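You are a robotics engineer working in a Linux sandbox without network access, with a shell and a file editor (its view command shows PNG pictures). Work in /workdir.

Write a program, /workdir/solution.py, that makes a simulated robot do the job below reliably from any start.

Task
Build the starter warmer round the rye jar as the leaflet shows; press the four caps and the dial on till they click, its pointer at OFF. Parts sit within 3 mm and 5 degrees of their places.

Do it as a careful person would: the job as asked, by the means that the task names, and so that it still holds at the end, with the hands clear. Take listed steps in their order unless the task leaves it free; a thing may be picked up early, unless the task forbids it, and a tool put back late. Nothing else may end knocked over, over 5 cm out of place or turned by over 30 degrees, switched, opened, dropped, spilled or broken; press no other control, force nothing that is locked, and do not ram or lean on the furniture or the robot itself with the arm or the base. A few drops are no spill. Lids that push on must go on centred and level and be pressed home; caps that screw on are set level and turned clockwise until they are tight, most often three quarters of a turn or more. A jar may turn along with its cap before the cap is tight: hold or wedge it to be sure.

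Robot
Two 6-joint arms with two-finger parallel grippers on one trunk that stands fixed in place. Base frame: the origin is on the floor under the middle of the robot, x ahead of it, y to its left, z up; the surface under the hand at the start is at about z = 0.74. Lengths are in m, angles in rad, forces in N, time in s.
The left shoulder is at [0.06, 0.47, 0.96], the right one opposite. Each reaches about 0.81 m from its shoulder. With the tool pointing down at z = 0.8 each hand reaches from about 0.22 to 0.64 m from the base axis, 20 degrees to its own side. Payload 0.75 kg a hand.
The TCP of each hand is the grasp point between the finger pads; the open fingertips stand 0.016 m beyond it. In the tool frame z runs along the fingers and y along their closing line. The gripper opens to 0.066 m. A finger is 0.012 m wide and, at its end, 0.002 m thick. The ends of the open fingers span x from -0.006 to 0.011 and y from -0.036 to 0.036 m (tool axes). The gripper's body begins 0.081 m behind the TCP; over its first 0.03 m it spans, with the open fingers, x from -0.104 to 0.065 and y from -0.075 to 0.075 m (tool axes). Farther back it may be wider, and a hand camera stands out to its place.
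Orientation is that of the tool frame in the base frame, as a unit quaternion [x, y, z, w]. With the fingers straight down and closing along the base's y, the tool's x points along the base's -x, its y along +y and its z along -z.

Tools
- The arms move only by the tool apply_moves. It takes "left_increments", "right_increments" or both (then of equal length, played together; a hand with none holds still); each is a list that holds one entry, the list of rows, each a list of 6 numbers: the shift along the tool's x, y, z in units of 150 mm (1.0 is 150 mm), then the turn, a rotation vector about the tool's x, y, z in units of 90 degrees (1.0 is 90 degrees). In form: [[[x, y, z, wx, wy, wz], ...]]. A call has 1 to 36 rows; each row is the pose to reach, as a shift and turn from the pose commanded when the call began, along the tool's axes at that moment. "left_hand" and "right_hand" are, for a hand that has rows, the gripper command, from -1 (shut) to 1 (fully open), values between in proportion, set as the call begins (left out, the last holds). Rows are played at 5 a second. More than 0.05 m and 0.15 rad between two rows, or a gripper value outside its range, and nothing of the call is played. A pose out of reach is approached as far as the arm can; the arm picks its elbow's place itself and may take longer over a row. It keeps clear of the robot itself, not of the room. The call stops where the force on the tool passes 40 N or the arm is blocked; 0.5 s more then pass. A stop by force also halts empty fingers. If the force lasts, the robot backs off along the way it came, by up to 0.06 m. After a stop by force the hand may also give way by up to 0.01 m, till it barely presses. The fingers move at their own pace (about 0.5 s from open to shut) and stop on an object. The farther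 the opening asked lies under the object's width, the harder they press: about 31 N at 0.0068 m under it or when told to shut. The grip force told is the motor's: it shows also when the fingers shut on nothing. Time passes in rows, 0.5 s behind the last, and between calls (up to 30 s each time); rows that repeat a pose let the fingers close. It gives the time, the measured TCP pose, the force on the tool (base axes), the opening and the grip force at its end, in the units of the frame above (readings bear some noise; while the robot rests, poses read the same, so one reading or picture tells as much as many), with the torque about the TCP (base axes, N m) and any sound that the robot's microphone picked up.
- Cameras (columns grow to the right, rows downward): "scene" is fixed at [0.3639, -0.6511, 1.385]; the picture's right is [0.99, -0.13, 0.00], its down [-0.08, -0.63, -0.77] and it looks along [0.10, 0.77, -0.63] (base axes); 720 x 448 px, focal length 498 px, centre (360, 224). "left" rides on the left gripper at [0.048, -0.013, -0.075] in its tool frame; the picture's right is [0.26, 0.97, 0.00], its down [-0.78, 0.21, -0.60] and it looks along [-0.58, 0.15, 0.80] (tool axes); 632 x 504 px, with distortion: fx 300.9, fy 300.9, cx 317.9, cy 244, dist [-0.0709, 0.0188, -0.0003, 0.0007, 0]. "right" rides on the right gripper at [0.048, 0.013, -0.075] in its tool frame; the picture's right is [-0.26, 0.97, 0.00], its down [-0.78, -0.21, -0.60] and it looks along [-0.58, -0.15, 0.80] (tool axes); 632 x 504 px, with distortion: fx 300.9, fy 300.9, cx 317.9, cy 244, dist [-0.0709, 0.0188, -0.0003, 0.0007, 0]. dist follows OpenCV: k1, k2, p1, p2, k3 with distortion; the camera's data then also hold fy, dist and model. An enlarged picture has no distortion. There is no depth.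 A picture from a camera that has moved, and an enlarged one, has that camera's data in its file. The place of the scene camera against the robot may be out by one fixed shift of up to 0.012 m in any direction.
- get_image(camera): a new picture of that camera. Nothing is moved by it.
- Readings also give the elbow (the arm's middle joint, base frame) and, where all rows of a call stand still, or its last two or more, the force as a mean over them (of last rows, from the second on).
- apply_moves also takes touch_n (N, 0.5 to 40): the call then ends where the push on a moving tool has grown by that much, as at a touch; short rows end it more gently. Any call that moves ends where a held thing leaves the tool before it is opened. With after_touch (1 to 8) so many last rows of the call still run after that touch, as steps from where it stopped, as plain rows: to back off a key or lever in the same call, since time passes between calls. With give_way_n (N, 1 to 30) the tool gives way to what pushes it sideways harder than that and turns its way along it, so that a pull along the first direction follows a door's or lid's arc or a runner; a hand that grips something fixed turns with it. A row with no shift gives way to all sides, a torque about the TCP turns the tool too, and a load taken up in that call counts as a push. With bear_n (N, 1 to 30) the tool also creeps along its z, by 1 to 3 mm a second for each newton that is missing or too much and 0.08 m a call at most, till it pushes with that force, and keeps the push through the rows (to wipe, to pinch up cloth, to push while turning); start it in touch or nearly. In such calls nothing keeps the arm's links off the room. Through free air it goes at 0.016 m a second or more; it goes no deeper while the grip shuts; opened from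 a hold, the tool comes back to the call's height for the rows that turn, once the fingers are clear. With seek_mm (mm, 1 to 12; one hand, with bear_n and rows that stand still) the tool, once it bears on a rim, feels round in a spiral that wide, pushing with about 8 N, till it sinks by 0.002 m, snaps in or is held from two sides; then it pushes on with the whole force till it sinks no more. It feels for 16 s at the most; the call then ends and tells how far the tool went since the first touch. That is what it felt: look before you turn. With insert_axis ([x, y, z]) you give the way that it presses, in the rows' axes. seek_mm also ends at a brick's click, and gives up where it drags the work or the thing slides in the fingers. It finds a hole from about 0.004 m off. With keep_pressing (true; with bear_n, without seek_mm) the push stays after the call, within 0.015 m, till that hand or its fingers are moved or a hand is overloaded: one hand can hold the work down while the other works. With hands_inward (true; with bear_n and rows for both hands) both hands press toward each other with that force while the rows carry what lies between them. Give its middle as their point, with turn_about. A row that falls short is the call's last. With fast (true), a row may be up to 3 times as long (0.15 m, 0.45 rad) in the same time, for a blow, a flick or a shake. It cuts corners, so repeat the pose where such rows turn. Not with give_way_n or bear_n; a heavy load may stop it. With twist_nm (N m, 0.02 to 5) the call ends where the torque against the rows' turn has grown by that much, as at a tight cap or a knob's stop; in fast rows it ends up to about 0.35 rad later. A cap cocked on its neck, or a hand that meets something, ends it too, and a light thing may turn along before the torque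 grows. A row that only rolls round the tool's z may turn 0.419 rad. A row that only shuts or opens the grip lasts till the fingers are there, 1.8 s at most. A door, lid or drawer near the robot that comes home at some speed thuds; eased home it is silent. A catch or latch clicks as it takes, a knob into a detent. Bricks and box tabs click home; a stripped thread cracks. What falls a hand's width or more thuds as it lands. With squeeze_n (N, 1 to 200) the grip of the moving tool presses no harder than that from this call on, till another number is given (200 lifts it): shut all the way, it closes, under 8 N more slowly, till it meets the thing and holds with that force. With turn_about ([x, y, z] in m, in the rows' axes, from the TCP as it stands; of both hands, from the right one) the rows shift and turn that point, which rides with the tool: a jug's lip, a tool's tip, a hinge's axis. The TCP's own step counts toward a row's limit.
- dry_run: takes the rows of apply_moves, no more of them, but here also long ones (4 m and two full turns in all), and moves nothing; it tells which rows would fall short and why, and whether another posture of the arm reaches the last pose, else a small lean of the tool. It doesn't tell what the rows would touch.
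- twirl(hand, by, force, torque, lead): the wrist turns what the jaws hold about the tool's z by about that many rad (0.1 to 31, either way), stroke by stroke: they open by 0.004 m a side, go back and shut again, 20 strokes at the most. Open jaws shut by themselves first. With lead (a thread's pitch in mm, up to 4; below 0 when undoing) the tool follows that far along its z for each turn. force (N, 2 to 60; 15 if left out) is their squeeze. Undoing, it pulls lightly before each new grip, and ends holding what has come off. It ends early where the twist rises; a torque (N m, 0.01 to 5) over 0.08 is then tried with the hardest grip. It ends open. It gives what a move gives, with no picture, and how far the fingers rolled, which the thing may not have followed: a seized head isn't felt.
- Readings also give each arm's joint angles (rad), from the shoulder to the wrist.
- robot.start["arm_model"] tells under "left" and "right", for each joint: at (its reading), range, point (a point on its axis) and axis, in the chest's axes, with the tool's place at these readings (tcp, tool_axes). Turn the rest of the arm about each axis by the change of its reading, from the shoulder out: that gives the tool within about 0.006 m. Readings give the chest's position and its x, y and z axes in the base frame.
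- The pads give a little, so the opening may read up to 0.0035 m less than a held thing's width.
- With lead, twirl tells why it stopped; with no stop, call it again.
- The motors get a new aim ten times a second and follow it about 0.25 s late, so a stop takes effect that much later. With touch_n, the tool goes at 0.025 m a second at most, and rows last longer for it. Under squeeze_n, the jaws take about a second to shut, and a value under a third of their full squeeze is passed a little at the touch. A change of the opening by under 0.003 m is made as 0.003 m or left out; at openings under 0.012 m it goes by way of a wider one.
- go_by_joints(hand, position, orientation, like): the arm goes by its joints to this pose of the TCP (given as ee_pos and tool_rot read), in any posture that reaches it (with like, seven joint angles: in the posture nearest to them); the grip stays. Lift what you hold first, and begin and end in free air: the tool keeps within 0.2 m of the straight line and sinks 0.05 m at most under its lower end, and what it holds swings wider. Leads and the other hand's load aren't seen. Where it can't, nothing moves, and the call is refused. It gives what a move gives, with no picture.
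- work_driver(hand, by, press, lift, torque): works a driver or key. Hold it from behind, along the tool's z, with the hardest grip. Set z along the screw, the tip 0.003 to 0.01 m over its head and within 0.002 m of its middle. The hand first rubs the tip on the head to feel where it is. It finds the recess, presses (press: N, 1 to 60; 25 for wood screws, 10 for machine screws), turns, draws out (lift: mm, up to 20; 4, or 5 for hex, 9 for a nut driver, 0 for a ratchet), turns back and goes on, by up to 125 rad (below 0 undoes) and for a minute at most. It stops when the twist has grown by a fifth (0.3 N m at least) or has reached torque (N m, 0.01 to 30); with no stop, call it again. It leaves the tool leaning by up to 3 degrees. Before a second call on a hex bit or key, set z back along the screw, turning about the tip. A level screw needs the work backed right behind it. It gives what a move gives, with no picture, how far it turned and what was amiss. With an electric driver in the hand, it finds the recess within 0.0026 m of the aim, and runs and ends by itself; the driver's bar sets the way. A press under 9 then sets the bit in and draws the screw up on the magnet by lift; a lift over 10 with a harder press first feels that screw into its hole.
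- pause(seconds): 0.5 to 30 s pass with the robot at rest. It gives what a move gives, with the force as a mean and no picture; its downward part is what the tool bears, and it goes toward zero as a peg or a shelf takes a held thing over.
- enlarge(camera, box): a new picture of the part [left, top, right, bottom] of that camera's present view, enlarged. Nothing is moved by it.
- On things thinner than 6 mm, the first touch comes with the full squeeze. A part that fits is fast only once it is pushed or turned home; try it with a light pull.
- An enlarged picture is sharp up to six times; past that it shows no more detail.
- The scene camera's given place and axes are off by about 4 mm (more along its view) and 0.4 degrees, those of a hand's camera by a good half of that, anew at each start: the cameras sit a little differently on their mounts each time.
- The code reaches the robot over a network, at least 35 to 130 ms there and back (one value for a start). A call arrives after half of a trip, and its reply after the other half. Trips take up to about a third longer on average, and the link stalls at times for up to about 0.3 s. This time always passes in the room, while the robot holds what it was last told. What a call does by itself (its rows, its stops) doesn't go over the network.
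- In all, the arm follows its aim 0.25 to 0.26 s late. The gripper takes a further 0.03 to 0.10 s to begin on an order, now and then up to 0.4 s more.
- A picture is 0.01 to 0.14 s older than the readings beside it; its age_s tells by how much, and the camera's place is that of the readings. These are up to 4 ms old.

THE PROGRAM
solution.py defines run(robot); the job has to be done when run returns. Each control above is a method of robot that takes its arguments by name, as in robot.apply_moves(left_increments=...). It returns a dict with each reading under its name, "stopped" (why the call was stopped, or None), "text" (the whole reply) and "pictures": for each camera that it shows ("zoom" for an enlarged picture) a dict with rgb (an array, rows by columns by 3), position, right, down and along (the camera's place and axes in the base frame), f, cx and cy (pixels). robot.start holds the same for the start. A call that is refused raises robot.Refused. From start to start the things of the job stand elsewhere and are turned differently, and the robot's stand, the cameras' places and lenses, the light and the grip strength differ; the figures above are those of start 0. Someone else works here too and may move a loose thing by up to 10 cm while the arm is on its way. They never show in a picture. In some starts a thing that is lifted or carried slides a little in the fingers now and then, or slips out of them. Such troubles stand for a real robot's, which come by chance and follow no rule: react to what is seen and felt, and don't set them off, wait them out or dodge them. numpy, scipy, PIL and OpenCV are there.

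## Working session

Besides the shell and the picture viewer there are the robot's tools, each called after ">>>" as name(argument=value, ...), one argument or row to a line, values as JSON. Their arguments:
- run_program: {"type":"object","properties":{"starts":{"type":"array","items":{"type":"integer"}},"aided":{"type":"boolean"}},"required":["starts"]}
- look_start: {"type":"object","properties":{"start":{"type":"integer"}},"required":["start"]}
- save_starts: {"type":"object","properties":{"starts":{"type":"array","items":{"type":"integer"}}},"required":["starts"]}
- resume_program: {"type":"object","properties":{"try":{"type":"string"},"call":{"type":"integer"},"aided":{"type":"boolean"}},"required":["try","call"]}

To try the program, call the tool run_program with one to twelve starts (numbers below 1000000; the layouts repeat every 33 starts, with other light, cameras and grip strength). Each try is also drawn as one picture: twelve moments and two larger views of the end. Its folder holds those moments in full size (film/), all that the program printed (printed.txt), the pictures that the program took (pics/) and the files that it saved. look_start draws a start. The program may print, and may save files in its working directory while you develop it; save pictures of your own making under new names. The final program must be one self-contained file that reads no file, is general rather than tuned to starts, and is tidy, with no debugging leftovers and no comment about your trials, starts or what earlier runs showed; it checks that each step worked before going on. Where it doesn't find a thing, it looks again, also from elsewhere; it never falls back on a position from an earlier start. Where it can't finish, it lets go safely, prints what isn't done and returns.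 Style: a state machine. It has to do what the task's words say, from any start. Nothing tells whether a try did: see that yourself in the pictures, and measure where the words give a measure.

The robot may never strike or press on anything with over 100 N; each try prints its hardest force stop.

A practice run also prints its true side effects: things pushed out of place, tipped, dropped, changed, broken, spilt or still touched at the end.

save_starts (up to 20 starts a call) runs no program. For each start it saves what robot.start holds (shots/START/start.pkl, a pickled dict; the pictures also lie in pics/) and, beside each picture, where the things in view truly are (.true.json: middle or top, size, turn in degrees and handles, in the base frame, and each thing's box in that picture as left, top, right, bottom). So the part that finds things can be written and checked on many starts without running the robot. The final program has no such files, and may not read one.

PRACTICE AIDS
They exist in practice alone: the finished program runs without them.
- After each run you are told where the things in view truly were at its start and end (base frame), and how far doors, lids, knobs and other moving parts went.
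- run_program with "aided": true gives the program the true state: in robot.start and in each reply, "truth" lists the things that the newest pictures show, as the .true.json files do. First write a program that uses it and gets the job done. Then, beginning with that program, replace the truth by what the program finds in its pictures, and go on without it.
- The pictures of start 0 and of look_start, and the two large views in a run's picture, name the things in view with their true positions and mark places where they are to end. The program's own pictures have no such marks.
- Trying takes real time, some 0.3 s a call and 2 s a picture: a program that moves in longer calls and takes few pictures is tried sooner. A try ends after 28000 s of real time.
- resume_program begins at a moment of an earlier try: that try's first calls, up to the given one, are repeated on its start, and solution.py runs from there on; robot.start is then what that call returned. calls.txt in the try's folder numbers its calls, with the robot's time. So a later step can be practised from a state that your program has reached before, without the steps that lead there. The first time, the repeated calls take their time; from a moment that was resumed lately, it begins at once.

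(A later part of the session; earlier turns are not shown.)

```bash
cd /workdir && cat lab.py; cat exp/t_pane3.py; cat exp/t_arr.py; cat exp/checks.py; ls runs | tail -20
```

```text
"""offline helpers: exec(open('/workdir/lab.py').read())"""
import glob as _g, pickle, sys, json, time
for _f in sorted(_g.glob('/workdir/src/*.py')): exec(compile(open(_f).read(),_f,'exec'))
from PIL import Image, ImageDraw
np.set_printoptions(precision=3,suppress=True,linewidth=200)
def overlay(view,items,k=1,im=None):
    im=cv2.resize(view.rgb,None,fx=k,fy=k,interpolation=cv2.INTER_CUBIC) if im is None else im
    for pts,col in items:
        for u in view.pixels(np.asarray(pts).reshape(-1,3)):
            if np.all(abs(u)<5e3): cv2.circle(im,tuple(int(a) for a in np.round(((u+.5)*k-.5)*16)),16,col,-1,cv2.LINE_AA,4)
    return im
def wire(solid,n=12):
    h=ConvexHull(solid.corners);P=[]
    for i,s in enumerate(h.simplices):
        for j,nb in enumerate(h.neighbors[i]):
            if nb>i and abs(h.equations[i,:3]@h.equations[nb,:3])<.9999:
                a,b=solid.corners[np.delete(s,j)];P.append(a+np.linspace(0,1,n)[:,None]*(b-a))
    return np.vstack(P)
def tile(ims,out='/workdir/tmp/a.png',cols=3,labels=None):
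    h=max(i.shape[0] for i in ims);w=max(i.shape[1] for i in ims);M=np.zeros((h*((len(ims)+cols-1)//cols),w*cols,3),'u1')
    for k,i in enumerate(ims):
        i=np.ascontiguousarray(i if i.ndim==3 else np.dstack([i]*3)).clip(0,255).astype('u1')
        if labels: cv2.putText(i,str(labels[k]),(3,14),0,.45,(255,255,0),1,cv2.LINE_AA)
        M[k//cols*h:k//cols*h+i.shape[0],k%cols*w:k%cols*w+i.shape[1]]=i
    Image.fromarray(M).save(out)
class Replay:
    """plays back a logged run"""
    class Refused(Exception): pass
    def __init__(s,run):
        s.dir=f'/workdir/runs/{run}';s.log=pickle.load(open(s.dir+'/log.pkl','rb'));s.i=0
        files=sorted((f for f in _g.glob(s.dir+'/pics/*.png') if '/000_' not in f),key=lambda f:int(f.split('/')[-1].split('_')[0]))
        s.files={}
        idx=[i for i,l in enumerate(s.log) if i and l[2].get('pictures')]
        for i,f in zip(idx[::-1],files[::-1]): s.files[i]=f
        s.start=s.reply(0);s.truth=s.start.get('truth')
    def reply(s,i):
        r=dict(s.log[i][2])
        if 'refused' in r: raise s.Refused(r['refused'])
        r['pictures']={c:dict(p,rgb=np.array(Image.open(s.files[i] if i else f'{s.dir}/pics/000_{c}.png').convert('RGB'))) for c,p in r['pictures'].items() if i or _g.glob(f'{s.dir}/pics/000_{c}.png')}
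        return r
    def __getattr__(s,name):
        if name.startswith('_'): raise AttributeError(name)
        def call(**k):
            s.i+=1
            if s.i>=len(s.log) or s.log[s.i][0]!=name: raise EOFError(f'replay ends at {s.i}: {name}')
            return s.reply(s.i)
        return call
def truth(start):
    seen={}
    for c in('scene','left','right'):
        for t in json.load(open(f'/workdir/shots/{start}/pics/000_{c}.true.json'))['things']: seen[(t['name'],tuple(t['centre']))]=t
    return list(seen.values())
class Shot:
    def __init__(s,n): s.start=pickle.load(open(f'/workdir/shots/{n}/start.pkl','rb'))
def load_cal(run):
    r=Replay(run);c=pickle.load(open(r.dir+'/cal.pkl','rb'));b=Bench(r);b.base=Base(c['base'])
    if 'errors' not in c:
        b.sightings=[(b.left if s[0]=='left' else b.right,)+s[1:] for s in c['sight']];b.base[2,3]=BASE_TOP
        for a in b.arms:a.correct(np.r_[c['cal'][a.name][0],np.zeros(11)])
        b.calibrate();m=b.calibrate();print(run,np.sqrt((m**2).mean(1)).round(1),carry(b.base,[0,-.0285,0])-[t for t in c['truth'] if t['name']=='warmer base'][0]['centre'])
        c['errors']=[a.errors for a in b.arms];c['base']=b.base;pickle.dump(c,open(r.dir+'/cal.pkl','wb'))
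    for a,e in zip(b.arms,c['errors']):a.correct(e)
    return r,b,c
def views_of(r,b):
    """all hand views of a replay with their log index"""
    out=[]
    for i,l in enumerate(r.log):
        if 'left_ee_pos' in l[2]:
            for a in b.arms:a.read(l[2])
        elif l[0] in('get_image','enlarge') and l[1]['camera']!='scene':
            a=b.left if l[1]['camera']=='left' else b.right
            v=View(list(r.reply(i)['pictures'].values())[0],a);v.index=i;v.zoom=l[0]=='enlarge';out.append(v)
    return out
STARTS=(0,1,2,4,5,7,9,13,15,16,18,19)
def rectify(v,F,half,size=440,step=5,gamma=1,label=''):
    res=2*half/size;s=(np.arange(size)-size/2+.5)*res;X,Y=np.meshgrid(s,-s)
    im=sample(v.rgb,v.pixels(carry(F,np.stack([X,Y,0*X],-1))));im=(255*(im/255)**gamma).astype('u1');o=im.copy()
    for m in range(-int(half*1e3/step)*step,int(half*1e3)+1,step):
        u=int(round(size/2+m*1e-3/res-.5));cv2.line(o,(u,0),(u,size),(255,0,0));cv2.line(o,(0,size-1-u),(size,size-1-u),(255,0,0))
        cv2.putText(im,str(m),(u-6,size-3),0,.35,(0,0,255));cv2.putText(im,str(m),(0,size-u+3),0,.35,(0,0,255))
    im=cv2.addWeighted(im,.7,o,.3,0);cv2.putText(im,label,(30,14),0,.45,(255,255,0),1,cv2.LINE_AA);return im
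def upright(v,c):
    d=unit((np.array(c)-v.eye)*[1,1,0]);return pose(np.stack([np.cross(d,UP),UP,-d],1),c)

class _Lost(Lost):
    def __init__(s,*a): Exception.__init__(s,*a)
class Quiet:
    def note(s,*a): print('  ',*[np.round(x,1) if isinstance(x,(np.ndarray,np.floating)) else x for x in a])
def load_ck(path,robot=None):
    class U(pickle.Unpickler):
        def persistent_load(_,p): return (robot or Quiet()) if p[0]=='robot' else _Lost if p[1]=='Lost' else globals()[p[1]]
    return U(open('/workdir/runs/'+path+'.pkl','rb')).load()[0]
def view_at(run,b,i):
    """the view taken at call i of a run, with the bench's calibration"""
    r=Replay(run) if isinstance(run,str) else run
    k=max(j for j in range(i) if 'left_ee_pos' in r.log[j][2])
    for a in b.arms:a.read(r.log[k][2])
    a=b.left if r.log[i][1]['camera']=='left' else b.right
    return View(list(r.reply(i)['pictures'].values())[0],a)
def shots(run,lo,hi):
    r=Replay(run);return [(i,r.log[i][0][0],r.files[i].split('/')[-1][:3]) for i in range(lo,min(hi,len(r.log))) if i in r.files]
def drawn(view,outline,frame,reach=.0012,screens=(),k=1):
    px=np.clip(reach*view.focal/np.linalg.norm(frame[:3,3]-view.eye),1.5,40)
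    m=measure(view,outline,frame,px,screens);im=overlay(view,[(carry(frame,m[:,:3]),(255,0,0))],k)
    for r in m:
        if r[7]>5: cv2.circle(im,tuple(int(a) for a in np.round(((r[3:5]+.5)*k-.5)*16)),16,(0,255,0),-1,cv2.LINE_AA,4)
    return im
src=open('/workdir/exp/t_pane2.py').read().replace(';v.fingers=[]','');exec(src[:src.index('byrun={}')])
ims=[]
for d in data:
    tilt=float(re.search(r'tilt (\S+)',d['line'])[1]);hold=Pane.holds(round(tilt))[0]
    V=[prep(v) for i,k,v in d['views']]
    P=min(d['panes'],key=lambda F:apart(F,V[0].tool@flat(z=0.05)))
    msg=''
    for v in V[:2]:
        rack=slab(.055,.09,0,RACK_TOP-RACK_FLOOR).at(P)
        o=joined((Pane.outline,np.eye(4),[slab(.055,.09,-.006,RACK_TOP-RACK_FLOOR)]))
        f=search(v,o,P,[0.005,0.005,0.0015,0.03,0.004,0.08],[np.r_[9*MM*s,0,0,0,0] for s in SP])
        msg+=' %s %.2f %d'%((untwist(inverse(P)@f.frame)*1e3).round(0).astype(int),f.support,f.count)
        P=level(f.frame,P[2,3]);seen=f.frame
    if len(V)>3:
        h=inverse(seen)@V[1].tool
        if h[0,0]*hold[0,0]<0:h=flat(yaw=np.pi)@h
        e=untwist(inverse(hold)@h);hold=hold@twist(e*[1,0,1,0,1,0])
        out=joined((Pane.outline,inverse(hold),()))
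        for v in V[2:4]:
            f=search(v,out,v.tool,[0.004,0.0005,0.004,0.01,0.05,0.01],[np.r_[9*MM*s[0],0,9*MM*s[1],0,0,0] for s in SP])
            bottom=carry(f.frame@inverse(hold),[0,0,0]);b0=carry(inverse(v.tool@inverse(hold)),bottom)
            msg+=' | %s bx %.1f %.2f %d'%((untwist(inverse(v.tool)@f.frame)*1e3)[[0,2,4]].round(1),b0[0]*1e3,f.support,f.count)
        if (d['run'][-1],d['at']) in (('2',497),('5',547),('0',482)):ims.append(drawn(v,out,f.frame,k=2.4)[:700,620:1220])
    print(d['run'][9:],d['at'],msg)
tile(ims)
exec(open('/workdir/exp/t_lay.py').read().split("if __name__")[0])
items=list(BS.items()) if isinstance(BS,dict) else list(zip(STARTS,BS))
ims=[];lab=[]
for n,b in items:
    if len(sys.argv)>1 and str(n) not in sys.argv[1:]:continue
    for t in b.things: t.riders=[];t.home=t.frame
    b.all(PostRack)[0].riders=b.all(Post);b.all(PaneRack)[0].riders=b.all(Pane)
    t0=time.time();out=[];old=b.base.bodies();stuck=[]
    for it in range(14):
        for thing in b.all(PostRack)+b.all(PaneRack)+[b.base]:
            d=plan_drag(b,thing,stuck)
            if d and d.in_the_way:
                w=d.in_the_way[0];p=plan_aside(b,w,[x.at(f) for f in d.path for x in thing.solids],d.path[-1] if thing is b.base else b.base.frame)
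                if p: w.frame=p.target;out.append('aside %s %.1f'%(w.name,p.cost))
                else: out.append('STUCK '+w.name);stuck.append(w)
                break
            elif d:
                out.append('%s %s t%.0f %dlegs %.0fmm %.0fdeg'%(thing.name,d.arm.name[0],np.arcsin(-d.hold[2,0])/DEG,len(d.path),apart(d.path[-1],thing.frame)*1e3,wrap(yaw_of(d.path[-1])-yaw_of(thing.frame))/DEG));thing.move(d.path[-1]);break
        else:break
    for w in b.all((Frame,Cap,Lid)):
        if shut_in(b,w):
            p=plan_aside(b,w,[],b.base.frame);out.append('free %s %s'%(w.name,p and round(p.cost,1)))
            if p:w.frame=p.target
    print(n,'; '.join(out),np.round(reaches(b,b.base.frame[:,3]),3),'%.0fs'%(time.time()-t0));ims.append(plan_view(b,old));lab.append(n);t0=time.time();out=[]
    for step in leaflet_steps():
        for seat in sorted(step,key=lambda s:-reaches(b,(b.base.frame@s.place)[:,3])[0]):
            parts=[p for p in b.all(seat.kind) if p not in b.base.riders]
            p=best_plan(b,parts,seat.targets(b.base.frame),seat);tag=''
            if not(seat.kind.racked or p and p.cost<EASY):
                r=plan_relay(b,parts,seat,p.cost-2 if p else np.inf)
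                if r: r.part.frame=r.target;tag='R%s%.0f+'%(r.arm.name[0],r.cost);p=best_plan(b,parts,seat.targets(b.base.frame),seat)
            if not p:
                r=plan_access(b,parts)
                if r: r.part.frame=r.target;tag='A';p=best_plan(b,parts,seat.targets(b.base.frame),seat)
            if not p: pickle.dump((b,seat,parts),open("tmp/none%d.pkl"%n,"wb"));out.append(seat.kind.__name__+":NONE");p=Plan(0,0,parts[0],0,seat.targets(b.base.frame)[0][1])
            else: out.append('%s%s%.0f'%(seat.kind.__name__[:2]+':',tag+p.arm.name[0],p.cost))
            b.lifted(p.part);p.part.frame=p.target;b.base.riders.append(p.part)
    print('    ',' '.join(out),'%.0fs'%(time.time()-t0),flush=True)
tile(ims,cols=3,labels=lab)
import sys,re,glob,collections,numpy as np
np.set_printoptions(precision=1,suppress=True,linewidth=200)
rows=collections.defaultdict(list)
for f in sorted(glob.glob('/workdir/runs/%s*/trace.txt'%sys.argv[1])):
    kind=None
    for l in open(f):
        m=re.match(r'(pick|reseat) (.*?) (left|right) tilt (\S+) cost (\S+)',l)
        if m: kind=m[2];info=(f.split('/')[-2][4:].replace('start',''),m[3][0],m[4]);seeks=0;downs=0
        if l.startswith('   seek'):seeks+=1
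        if l.startswith('   down'):downs+=1
        m=re.match(r'   check \[(.*?)\] (\S+) (\S+)',l)
        if m: rows[kind].append((info,seeks,downs,np.array(m[1].split(),float),m[2]))
for k,v in rows.items():
    if len(sys.argv)>2 and k not in sys.argv[2:]:continue
    E=np.array([r[3] for r in v]);print(k,len(v),'mean',E.mean(0),'max',abs(E).max(0),'seeks',sum(r[1] for r in v),'downs',sum(r[2] for r in v))
    if len(sys.argv)>2:
        for r in v:print('  ',*r)
012_start0
013_start0
014_start0
015_start0
016_start0
017_start0
018_start0
019_start0
020_start0
021_start1
022_start0
022_start2
023_start0
024_start0
024_start1
024_start2
024_start4
024_start5
024_start9
025_start0
```

```bash
cd /workdir && cat exp/t_pane2.py; cat exp/mk_panes.py; cat exp/t_jar2.py; cat exp/holds.py; sed -n 1,60p exp/t_lay.py
```

```text
exec(open('/workdir/lab.py').read())
data=pickle.load(open('/workdir/tmp/panes.pkl','rb'))
class A: pass
def prep(v):
    a=A();a.wood=v.arm_wood;v.arm=a;v.fingers=[];return v
rng=np.random.default_rng(0)
k=np.arange(1,60);SP=np.sqrt(k/60)[:,None]*np.c_[np.cos(2.4*k),np.sin(2.4*k)]
def search(v,outline,guess,spread,shifts):
    best=fit([v],outline,guess,spread,FINE)
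    for s in shifts:
        if best.support>0.93:break
        best=max(best,fit([v],outline,guess@twist(s),spread,FINE,prior=guess),key=lambda f:f.count)
    return best
byrun={}
for d in data:
    if len(d['views'])<4:continue
    tilt=float(re.search(r'tilt (\S+)',d['line'])[1]);hold=Pane.holds(round(tilt))[0]
    V=[prep(v) for i,k,v in d['views']]
    out=joined((Pane.outline,inverse(hold),()))
    # reference: pitch from the tool's attitude at the grasp
    astray=rotvec(hold[:3,:3].T@flat(yaw=-yaw_of(V[1].tool@inverse(hold)))[:3,:3]@V[1].tool[:3,:3])
    hold=hold@twist([0,0,0,0,astray[1],0]);out=joined((Pane.outline,inverse(hold),()))
    R=[]
    for v in V[2:4]:
        f=search(v,out,v.tool,[0.004,0.0015,0.004,0.02,1e-4,0.03],[np.r_[6*MM*s[0],0,6*MM*s[1],0,0,0] for s in SP[::2]])
        e=untwist(inverse(v.tool)@f.frame);R.append(e)
        print(d['run'][4:],d['at'],tilt,'ref',(e*1e3).round(2),round(f.support,2))
    byrun.setdefault(d['run'],[]).append((d,V,out,R))
for run,L in byrun.items():
    lat=np.median([e for *_,R in L for e in R],0)*[0,1,0,1,0,1]
    for d,V,out,R in L:
        for v in V[2:4]:
            g=v.tool@twist(lat)
            f=search(v,out,g,[0.004,0.00003,0.006,0.0005,0.08,0.0005],[np.r_[6*MM*s[0],0,6*MM*s[1],0,rng.normal()*.04,0] for s in SP])
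            print(run[4:],d['at'],'free',(untwist(inverse(g)@f.frame)*1e3).round(1),round(f.support,2))
exec(open('/workdir/lab.py').read())
import os
data=[]
for run in sys.argv[1:]:
    lines=open(f'/workdir/runs/{run}/trace.txt').read().split('\n');r=Replay(run)
    cks=sorted(int(f[3:-4]) for f in os.listdir('/workdir/runs/'+run) if f.startswith('ck_'))
    for k,l in enumerate(lines):
        if l.startswith('pick pane') or l.startswith('drag pane'):
            at=int(re.match(r'@(\d+)',lines[k-1])[1]);end=min([c for c in cks if c>at]+[len(r.log)-1])
            job,_=load_ck(f'{run}/ck_{at}');b=job.bench
            V=[(i,r.log[i][0],view_at(r,b,i)) for i in range(at+1,end+1) if i in r.files]
            for i,kind,v in V:
                v.arm_wood=v.arm.wood;v.arm=None
            data.append(dict(run=run,at=at,line=l,views=V,panes=[p.frame for p in b.all(Pane)],base=b.base.frame))
            print(run,at,l,[(i,k[0]) for i,k,_ in V])
pickle.dump(data,open('/workdir/tmp/panes.pkl','wb'))
exec(open('/workdir/lab.py').read())
def collect(run,ck,lo,hi):
    job,_=load_ck(run+'/ck_'+ck);b=job.bench;r=Replay(run)
    jar=b.all(Jar)[0];out=[];last=None
    for i in range(lo,hi):
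        if r.log[i][0] not in('get_image','enlarge'):continue
        v=view_at(r,b,i)
        if np.linalg.norm(v.eye[:2]-jar.frame[:2,3])>0.16:continue
        if r.log[i][0]=='get_image':
            fb=fit([v],Base.outline,b.base.frame,[0.002, 0.002, 0.0015, 0.003, 0.003, 0.008],COARSE[1:],jar.bodies())
            last=(i,b.base.frame@inverse(fb.frame)) if fb.count>60 else None
        if not last or i-last[0]>1: continue
        v.frame=last[1]@v.frame;v.eye=v.frame[:3,3];v.fingers=[f.at(last[1]) for f in v.fingers]
        out.append(v)
    return b,out
def model(p):
    r,z0,z1,bv=p*MM
    sh=Shape(lathe((r,z0),(r,z1-bv),(r-bv,z1),facets=96))
    return lambda eye:[("gold",1,sh.silhouette(eye))]
for run,ck,lo,hi in (('024_start2','268',255,520),('024_start4','340',330,560),('024_start9','413',405,545)):
    b,views=collect(run,ck,lo,hi)
    g=b.base.frame@flat(z=.013)
    p=np.array([26.5,65,76,1.]);xy=np.zeros(2)
    for reach in (6,4,2.5,1.5,1,1):
        F=flat(*xy*MM)@g;data=[]
        for v in views:
            px=np.clip(reach*MM*v.focal/np.linalg.norm(F[:3,3]+[0,0,.07]-v.eye),1.5,40)
            m=measure(v,model(p),F,px,());m=m[m[:,7]>6]
            if len(m)>15:data.append((v,m))
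        def res(q):
            out=[]
            for v,m in data:
                P=m[:,:3].copy();rad=np.hypot(P[:,0],P[:,1])
                P[:,:2]*=((rad+(q[2]-p[0])*MM)/rad)[:,None]
                P[:,2]+=np.where(P[:,2]<(p[1]+p[2])/2*MM,q[3]-p[1],q[4]-p[2])*MM
                W=carry(flat(*q[:2]*MM)@g,P)
                out.append(((v.pixels(W)-m[:,3:5])*m[:,5:7]).sum(1)*np.linalg.norm(W-v.eye,axis=1)/v.focal/MM)
            return np.concatenate(out)
        s=least_squares(res,np.r_[xy,p[:3]],loss='cauchy',f_scale=0.15*reach)
        xy,p[:3]=s.x[:2],s.x[2:]
    print(run,len(data),'xy',xy,'r,z0,z1',p,'mad',np.median(abs(s.fun)).round(2))
import sys,re,glob,numpy as np
np.set_printoptions(precision=1,suppress=True,linewidth=200)
for f in sorted(glob.glob('/workdir/runs/%s*/trace.txt'%sys.argv[1])):
    n=0;at=0
    for l in open(f):
        m=re.match(r'@(\d+)',l)
        if m:at=m[1]
        m=re.match(r'(pick|reseat) (.*?) (left|right) tilt (\S+) cost (\S+)',l)
        if m: kind=m[2];n+=1;info=(f.split('/')[-2][4:].replace('start',''),at,n,kind,m[3][0],m[4])
        m=re.match(r'   hold \[(.*?)\] (\S+) (\S+)',l)
        if m:
            e=np.array(m[1].split(),float)
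            if np.linalg.norm(e[:3])>1.8 or abs(e[3:]).max()>30 or float(m[2])<0.6: print(*info,e,m[2],m[3])
        if 'left the tool' in l and not l.startswith('Setback'):print(*info,'SLIP',l[:40].strip())
exec(open('/workdir/lab.py').read())
class U(pickle.Unpickler):
    def find_class(s,m,n): return globals()[n] if m=='__main__' else super().find_class(m,n)
BS=U(open('/workdir/tmp/benches.pkl','rb')).load()
def plan_view(b,extra=(),k=420):
    im=np.full((int(.66*k),int(1.1*k),3),255,'u1')
    px=lambda p:np.c_[(.56-np.atleast_2d(p)[:,1])*k,(.84-np.atleast_2d(p)[:,0])*k].astype('i4')
    yy,xx=np.mgrid[:im.shape[0],:im.shape[1]]
    P=np.c_[.84-yy.ravel()/k,.56-xx.ravel()/k,np.full(yy.size,TABLE)]
    im[(b.clutter.gap(P)<0).reshape(yy.shape)]=190
    col=dict(Base=(90,90,255),Leaflet=(220,220,150),PaneRack=(200,150,90),PostRack=(200,150,90),Dial=(255,120,0),Plate=(120,120,120),Jar=(220,180,0),Post=(0,120,120),Pane=(0,0,0),Frame=(255,0,255),Cap=(0,0,0),Lid=(0,170,170))
    for t in b.things:
        for s in t.bodies(): cv2.fillConvexPoly(im,cv2.convexHull(px(s.corners)),col[type(t).__name__])
    cv2.circle(im,tuple(px(b.base.frame[:3,3])[0]),4,(255,255,255),-1)
    for s in extra: cv2.polylines(im,[cv2.convexHull(px(s.corners))],True,(255,0,0))
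    for a,r in((b.left,.53),(b.right,.6)): cv2.circle(im,tuple(px(a.shoulder)[0]),int(r*k),(255,0,0) if a is b.left else (0,160,0))
    return im
if __name__=='__main__' and sys.argv[0].endswith('t_lay.py'):
    items=list(BS.items()) if isinstance(BS,dict) else list(zip(STARTS,BS))
    tile([plan_view(b) for n,b in items],cols=3,labels=[n for n,b in items])
```

View /workdir/start0/pics/000_scene.png

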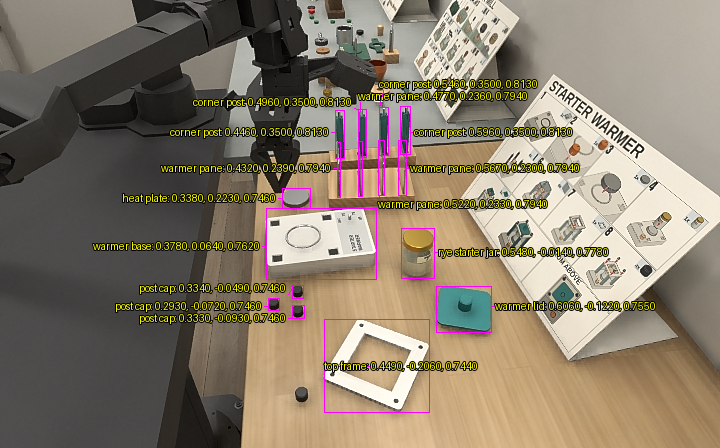

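```bash
cd /workdir && python3 exp/holds.py 024 | head -60; for s in 1 4; do echo == $s; grep -n -B8 -A8 "left the tool" runs/024_start$s/trace.txt | cut -c1-220 | head -50; done
```

```text
0 107 3 heat plate l -0 [ 0.1 -0.3  0.1 -0.9 16.6  0.1] 0.4 23
0 107 3 heat plate l -0 [ 0.1  0.  -0.3  0.7  6.  -0.1] 0.34 20
0 762 18 cap r 20 [-1.1 -0.1  2.8  0.1 -3.6  0.1] 1.0 15
1 176 2 heat plate l 35 SLIP [194 311.7s] stopped in row 2 (left h
2 196 3 heat plate l -5 [-0.1 -0.1  0.4 12.4 20.2  4.8] 0.59 34
2 196 3 heat plate l -5 [ 0.   0.1 -0.2  5.6  4.5  1.8] 0.59 34
2 419 9 pane l -10 [ 1.8 -0.1  0.6 -0.   0.2 -0.9] 0.62 47
2 497 11 pane l 5 [-0.1 -0.1 -0.4 -0.  -0.  -1.7] 0.51 39
2 497 11 pane l 5 [ 0.  -0.1 -1.   0.  -0.2 -5.4] 0.53 40
2 575 13 pane l 5 [-0.  -0.4 -0.3  0.  -1.   3.1] 0.57 43
2 575 13 pane l 5 [ 0.9  0.2  0.7  0.  -0.5 -0.9] 0.57 43
4 74 1 heat plate l -0 SLIP [92 178.5s] stopped in row 5 (left ha
4 276 5 heat plate l -0 [-0.6 -0.1  0.  10.4 16.8 -0.2] 0.48 28
4 276 5 heat plate l -0 [ 0.   0.  -0.3  3.6  8.2 -0.2] 0.38 22
4 551 12 pane l -5 [-0.1  0.1  1.9 -0.   0.5  3.3] 0.82 62
4 611 13 pane l -5 [ 0.1 -0.8 -3.6 -0.  -0.7  1.4] 0.92 70
4 672 14 pane l -10 [-0.1 -0.7 -2.  -0.1 -0.2  4.5] 0.76 58
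4 672 14 pane l -10 [ 0.   0.5  2.7  0.   0.5 -1. ] 0.82 62
5 313 5 heat plate l -0 [-0.   0.   0.4 13.9 24.3  0.3] 0.48 29
5 313 5 heat plate l -0 [ 0.   0.  -0.2  5.7  7.2 -0.3] 0.52 31
5 467 10 post l -0 [-0.3  0.3  6.7  9.9 -5.2  0.5] 0.92 97
5 547 12 pane l -10 [ 1.8  0.6  2.6 -0.   0.5 -3.5] 0.86 65
5 547 12 pane l -10 [ -1.5   0.6   5.7   0.    0.1 -13.6] 0.24 18
5 547 12 pane l -10 SLIP [611 770.5s] stops so far: 1, the har
9 338 6 heat plate l -0 [ 0.5  0.2  0.3 15.7  9.5  1.3] 0.22 13
9 338 6 heat plate l -0 [ 2.1 -0.2 -1.3  7.1 10.   0.5] 0.28 16
== 1
43-   base [ 0.   0.1  0.1 -1.5 -0.6 -0.2] 0.84 124
44-   check [-0.4  0.4  0.8  1.3  0.  -3.2] 0.95 89
45-@176 292s choose
46-pick heat plate left tilt 35 cost 3.1 [0.592 0.02 ] -> [ 0.256 -0.072] -90
47-   sight heat plate [-5.1  2.1  1.6 -0.  -5.   1. ] 0.74 53
48-   glide -3.7,0.7,18/3 -1.7,1.4,15/2 -1.7,1.3,12/2 -0.2,-0.2,13/1 -0.4,0.0,11/2 -0.2,0.0,9/3 -0.2,-0.0,7/2 -0.3,0.4,4/3 -0.5,0.5,2/2 1.3,-0.9,3/2 0.0,0.2,-2/2
49-   sight heat plate [ 0.2 -0.1  0.8 -2.2 -5.8  0.1] 0.57 41
50-   grip [  0.7   0.1   0.5  12.8 -47.9 -10. ] 55.800000000000004
51:   [194 311.7s] stopped in row 2 (left hand): the held thing left the tool; the commanded pose is now the measured one
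52:Setback: the left arm was stopped: stopped in row 2 (left hand): the held thing left the tool; the commanded pose is now the measured one.
53-@194 312s recover
54-@202 321s choose
55-Setback: no heat plate can be brought to its place.
56-@202 321s recover
57-@202 321s choose
58-Setback: no heat plate can be brought to its place.
59-@202 321s recover
60-@202 321s choose
== 4
5-   sight pane [-0.2 -0.3 -0.5  0.1  0.1 -2.3] 1.0 41
6-   grip [ 0.3 -0.1 -1.   1.  -0.7 -3.5] 1.8
7-@74 158s arrange
8-pick heat plate left tilt -0 cost 1.5 [0.274 0.117] -> [0.556 0.308] -15
9-   sight heat plate [-0.4  0.5 -0.7  0.4  0.5  0. ] 1.0 72
10-   glide 1.3,0.3,13/2 1.3,-0.5,12/2 -0.2,0.4,9/1 -0.4,0.7,8/2 -0.7,0.9,7/3 -0.4,-0.1,5/2 0.2,-0.9,5/3 0.1,-1.1,3/2 -0.3,-0.1,2/2 -0.6,0.5,-1/2
11-   sight heat plate [-0.1  0.  -0.9  0.3  0.9  0. ] 0.99 71
12-   grip [ 0.7 -0.2  0.9 -1.4 -5.1  9. ] 56.800000000000004
13:   [92 178.5s] stopped in row 5 (left hand): the held thing left the tool; the commanded pose is now the measured one
14:Setback: the left arm was stopped: stopped in row 5 (left hand): the held thing left the tool; the commanded pose is now the measured one.
15-@92 178s recover
16-@98 186s arrange
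17-pick heat plate left tilt -0 cost 1.6 [0.269 0.121] -> [0.556 0.308] -30
18-   sight heat plate [-1.3  1.4 -0.7  0.2  0.6  0. ] 1.0 72
19-   glide -0.1,0.4,12/2 -0.1,-0.2,11/3 -0.3,-0.4,9/2 -0.2,-0.8,7/2 0.4,-1.5,6/3 0.6,-1.7,3/2 -0.1,-0.9,1/2 0.0,-0.7,-1/2
20-   sight heat plate [-0.1 -0.1 -0.8  0.2  1.2  0. ] 1.0 72
21-   grip [-0.5 -0.4  0.7  2.6  9.3 -4.4] 56.599999999999994
22-   hold [ 0.  -0.2 -0.3 -0.8  1.  -0.1] 1.0 58
```

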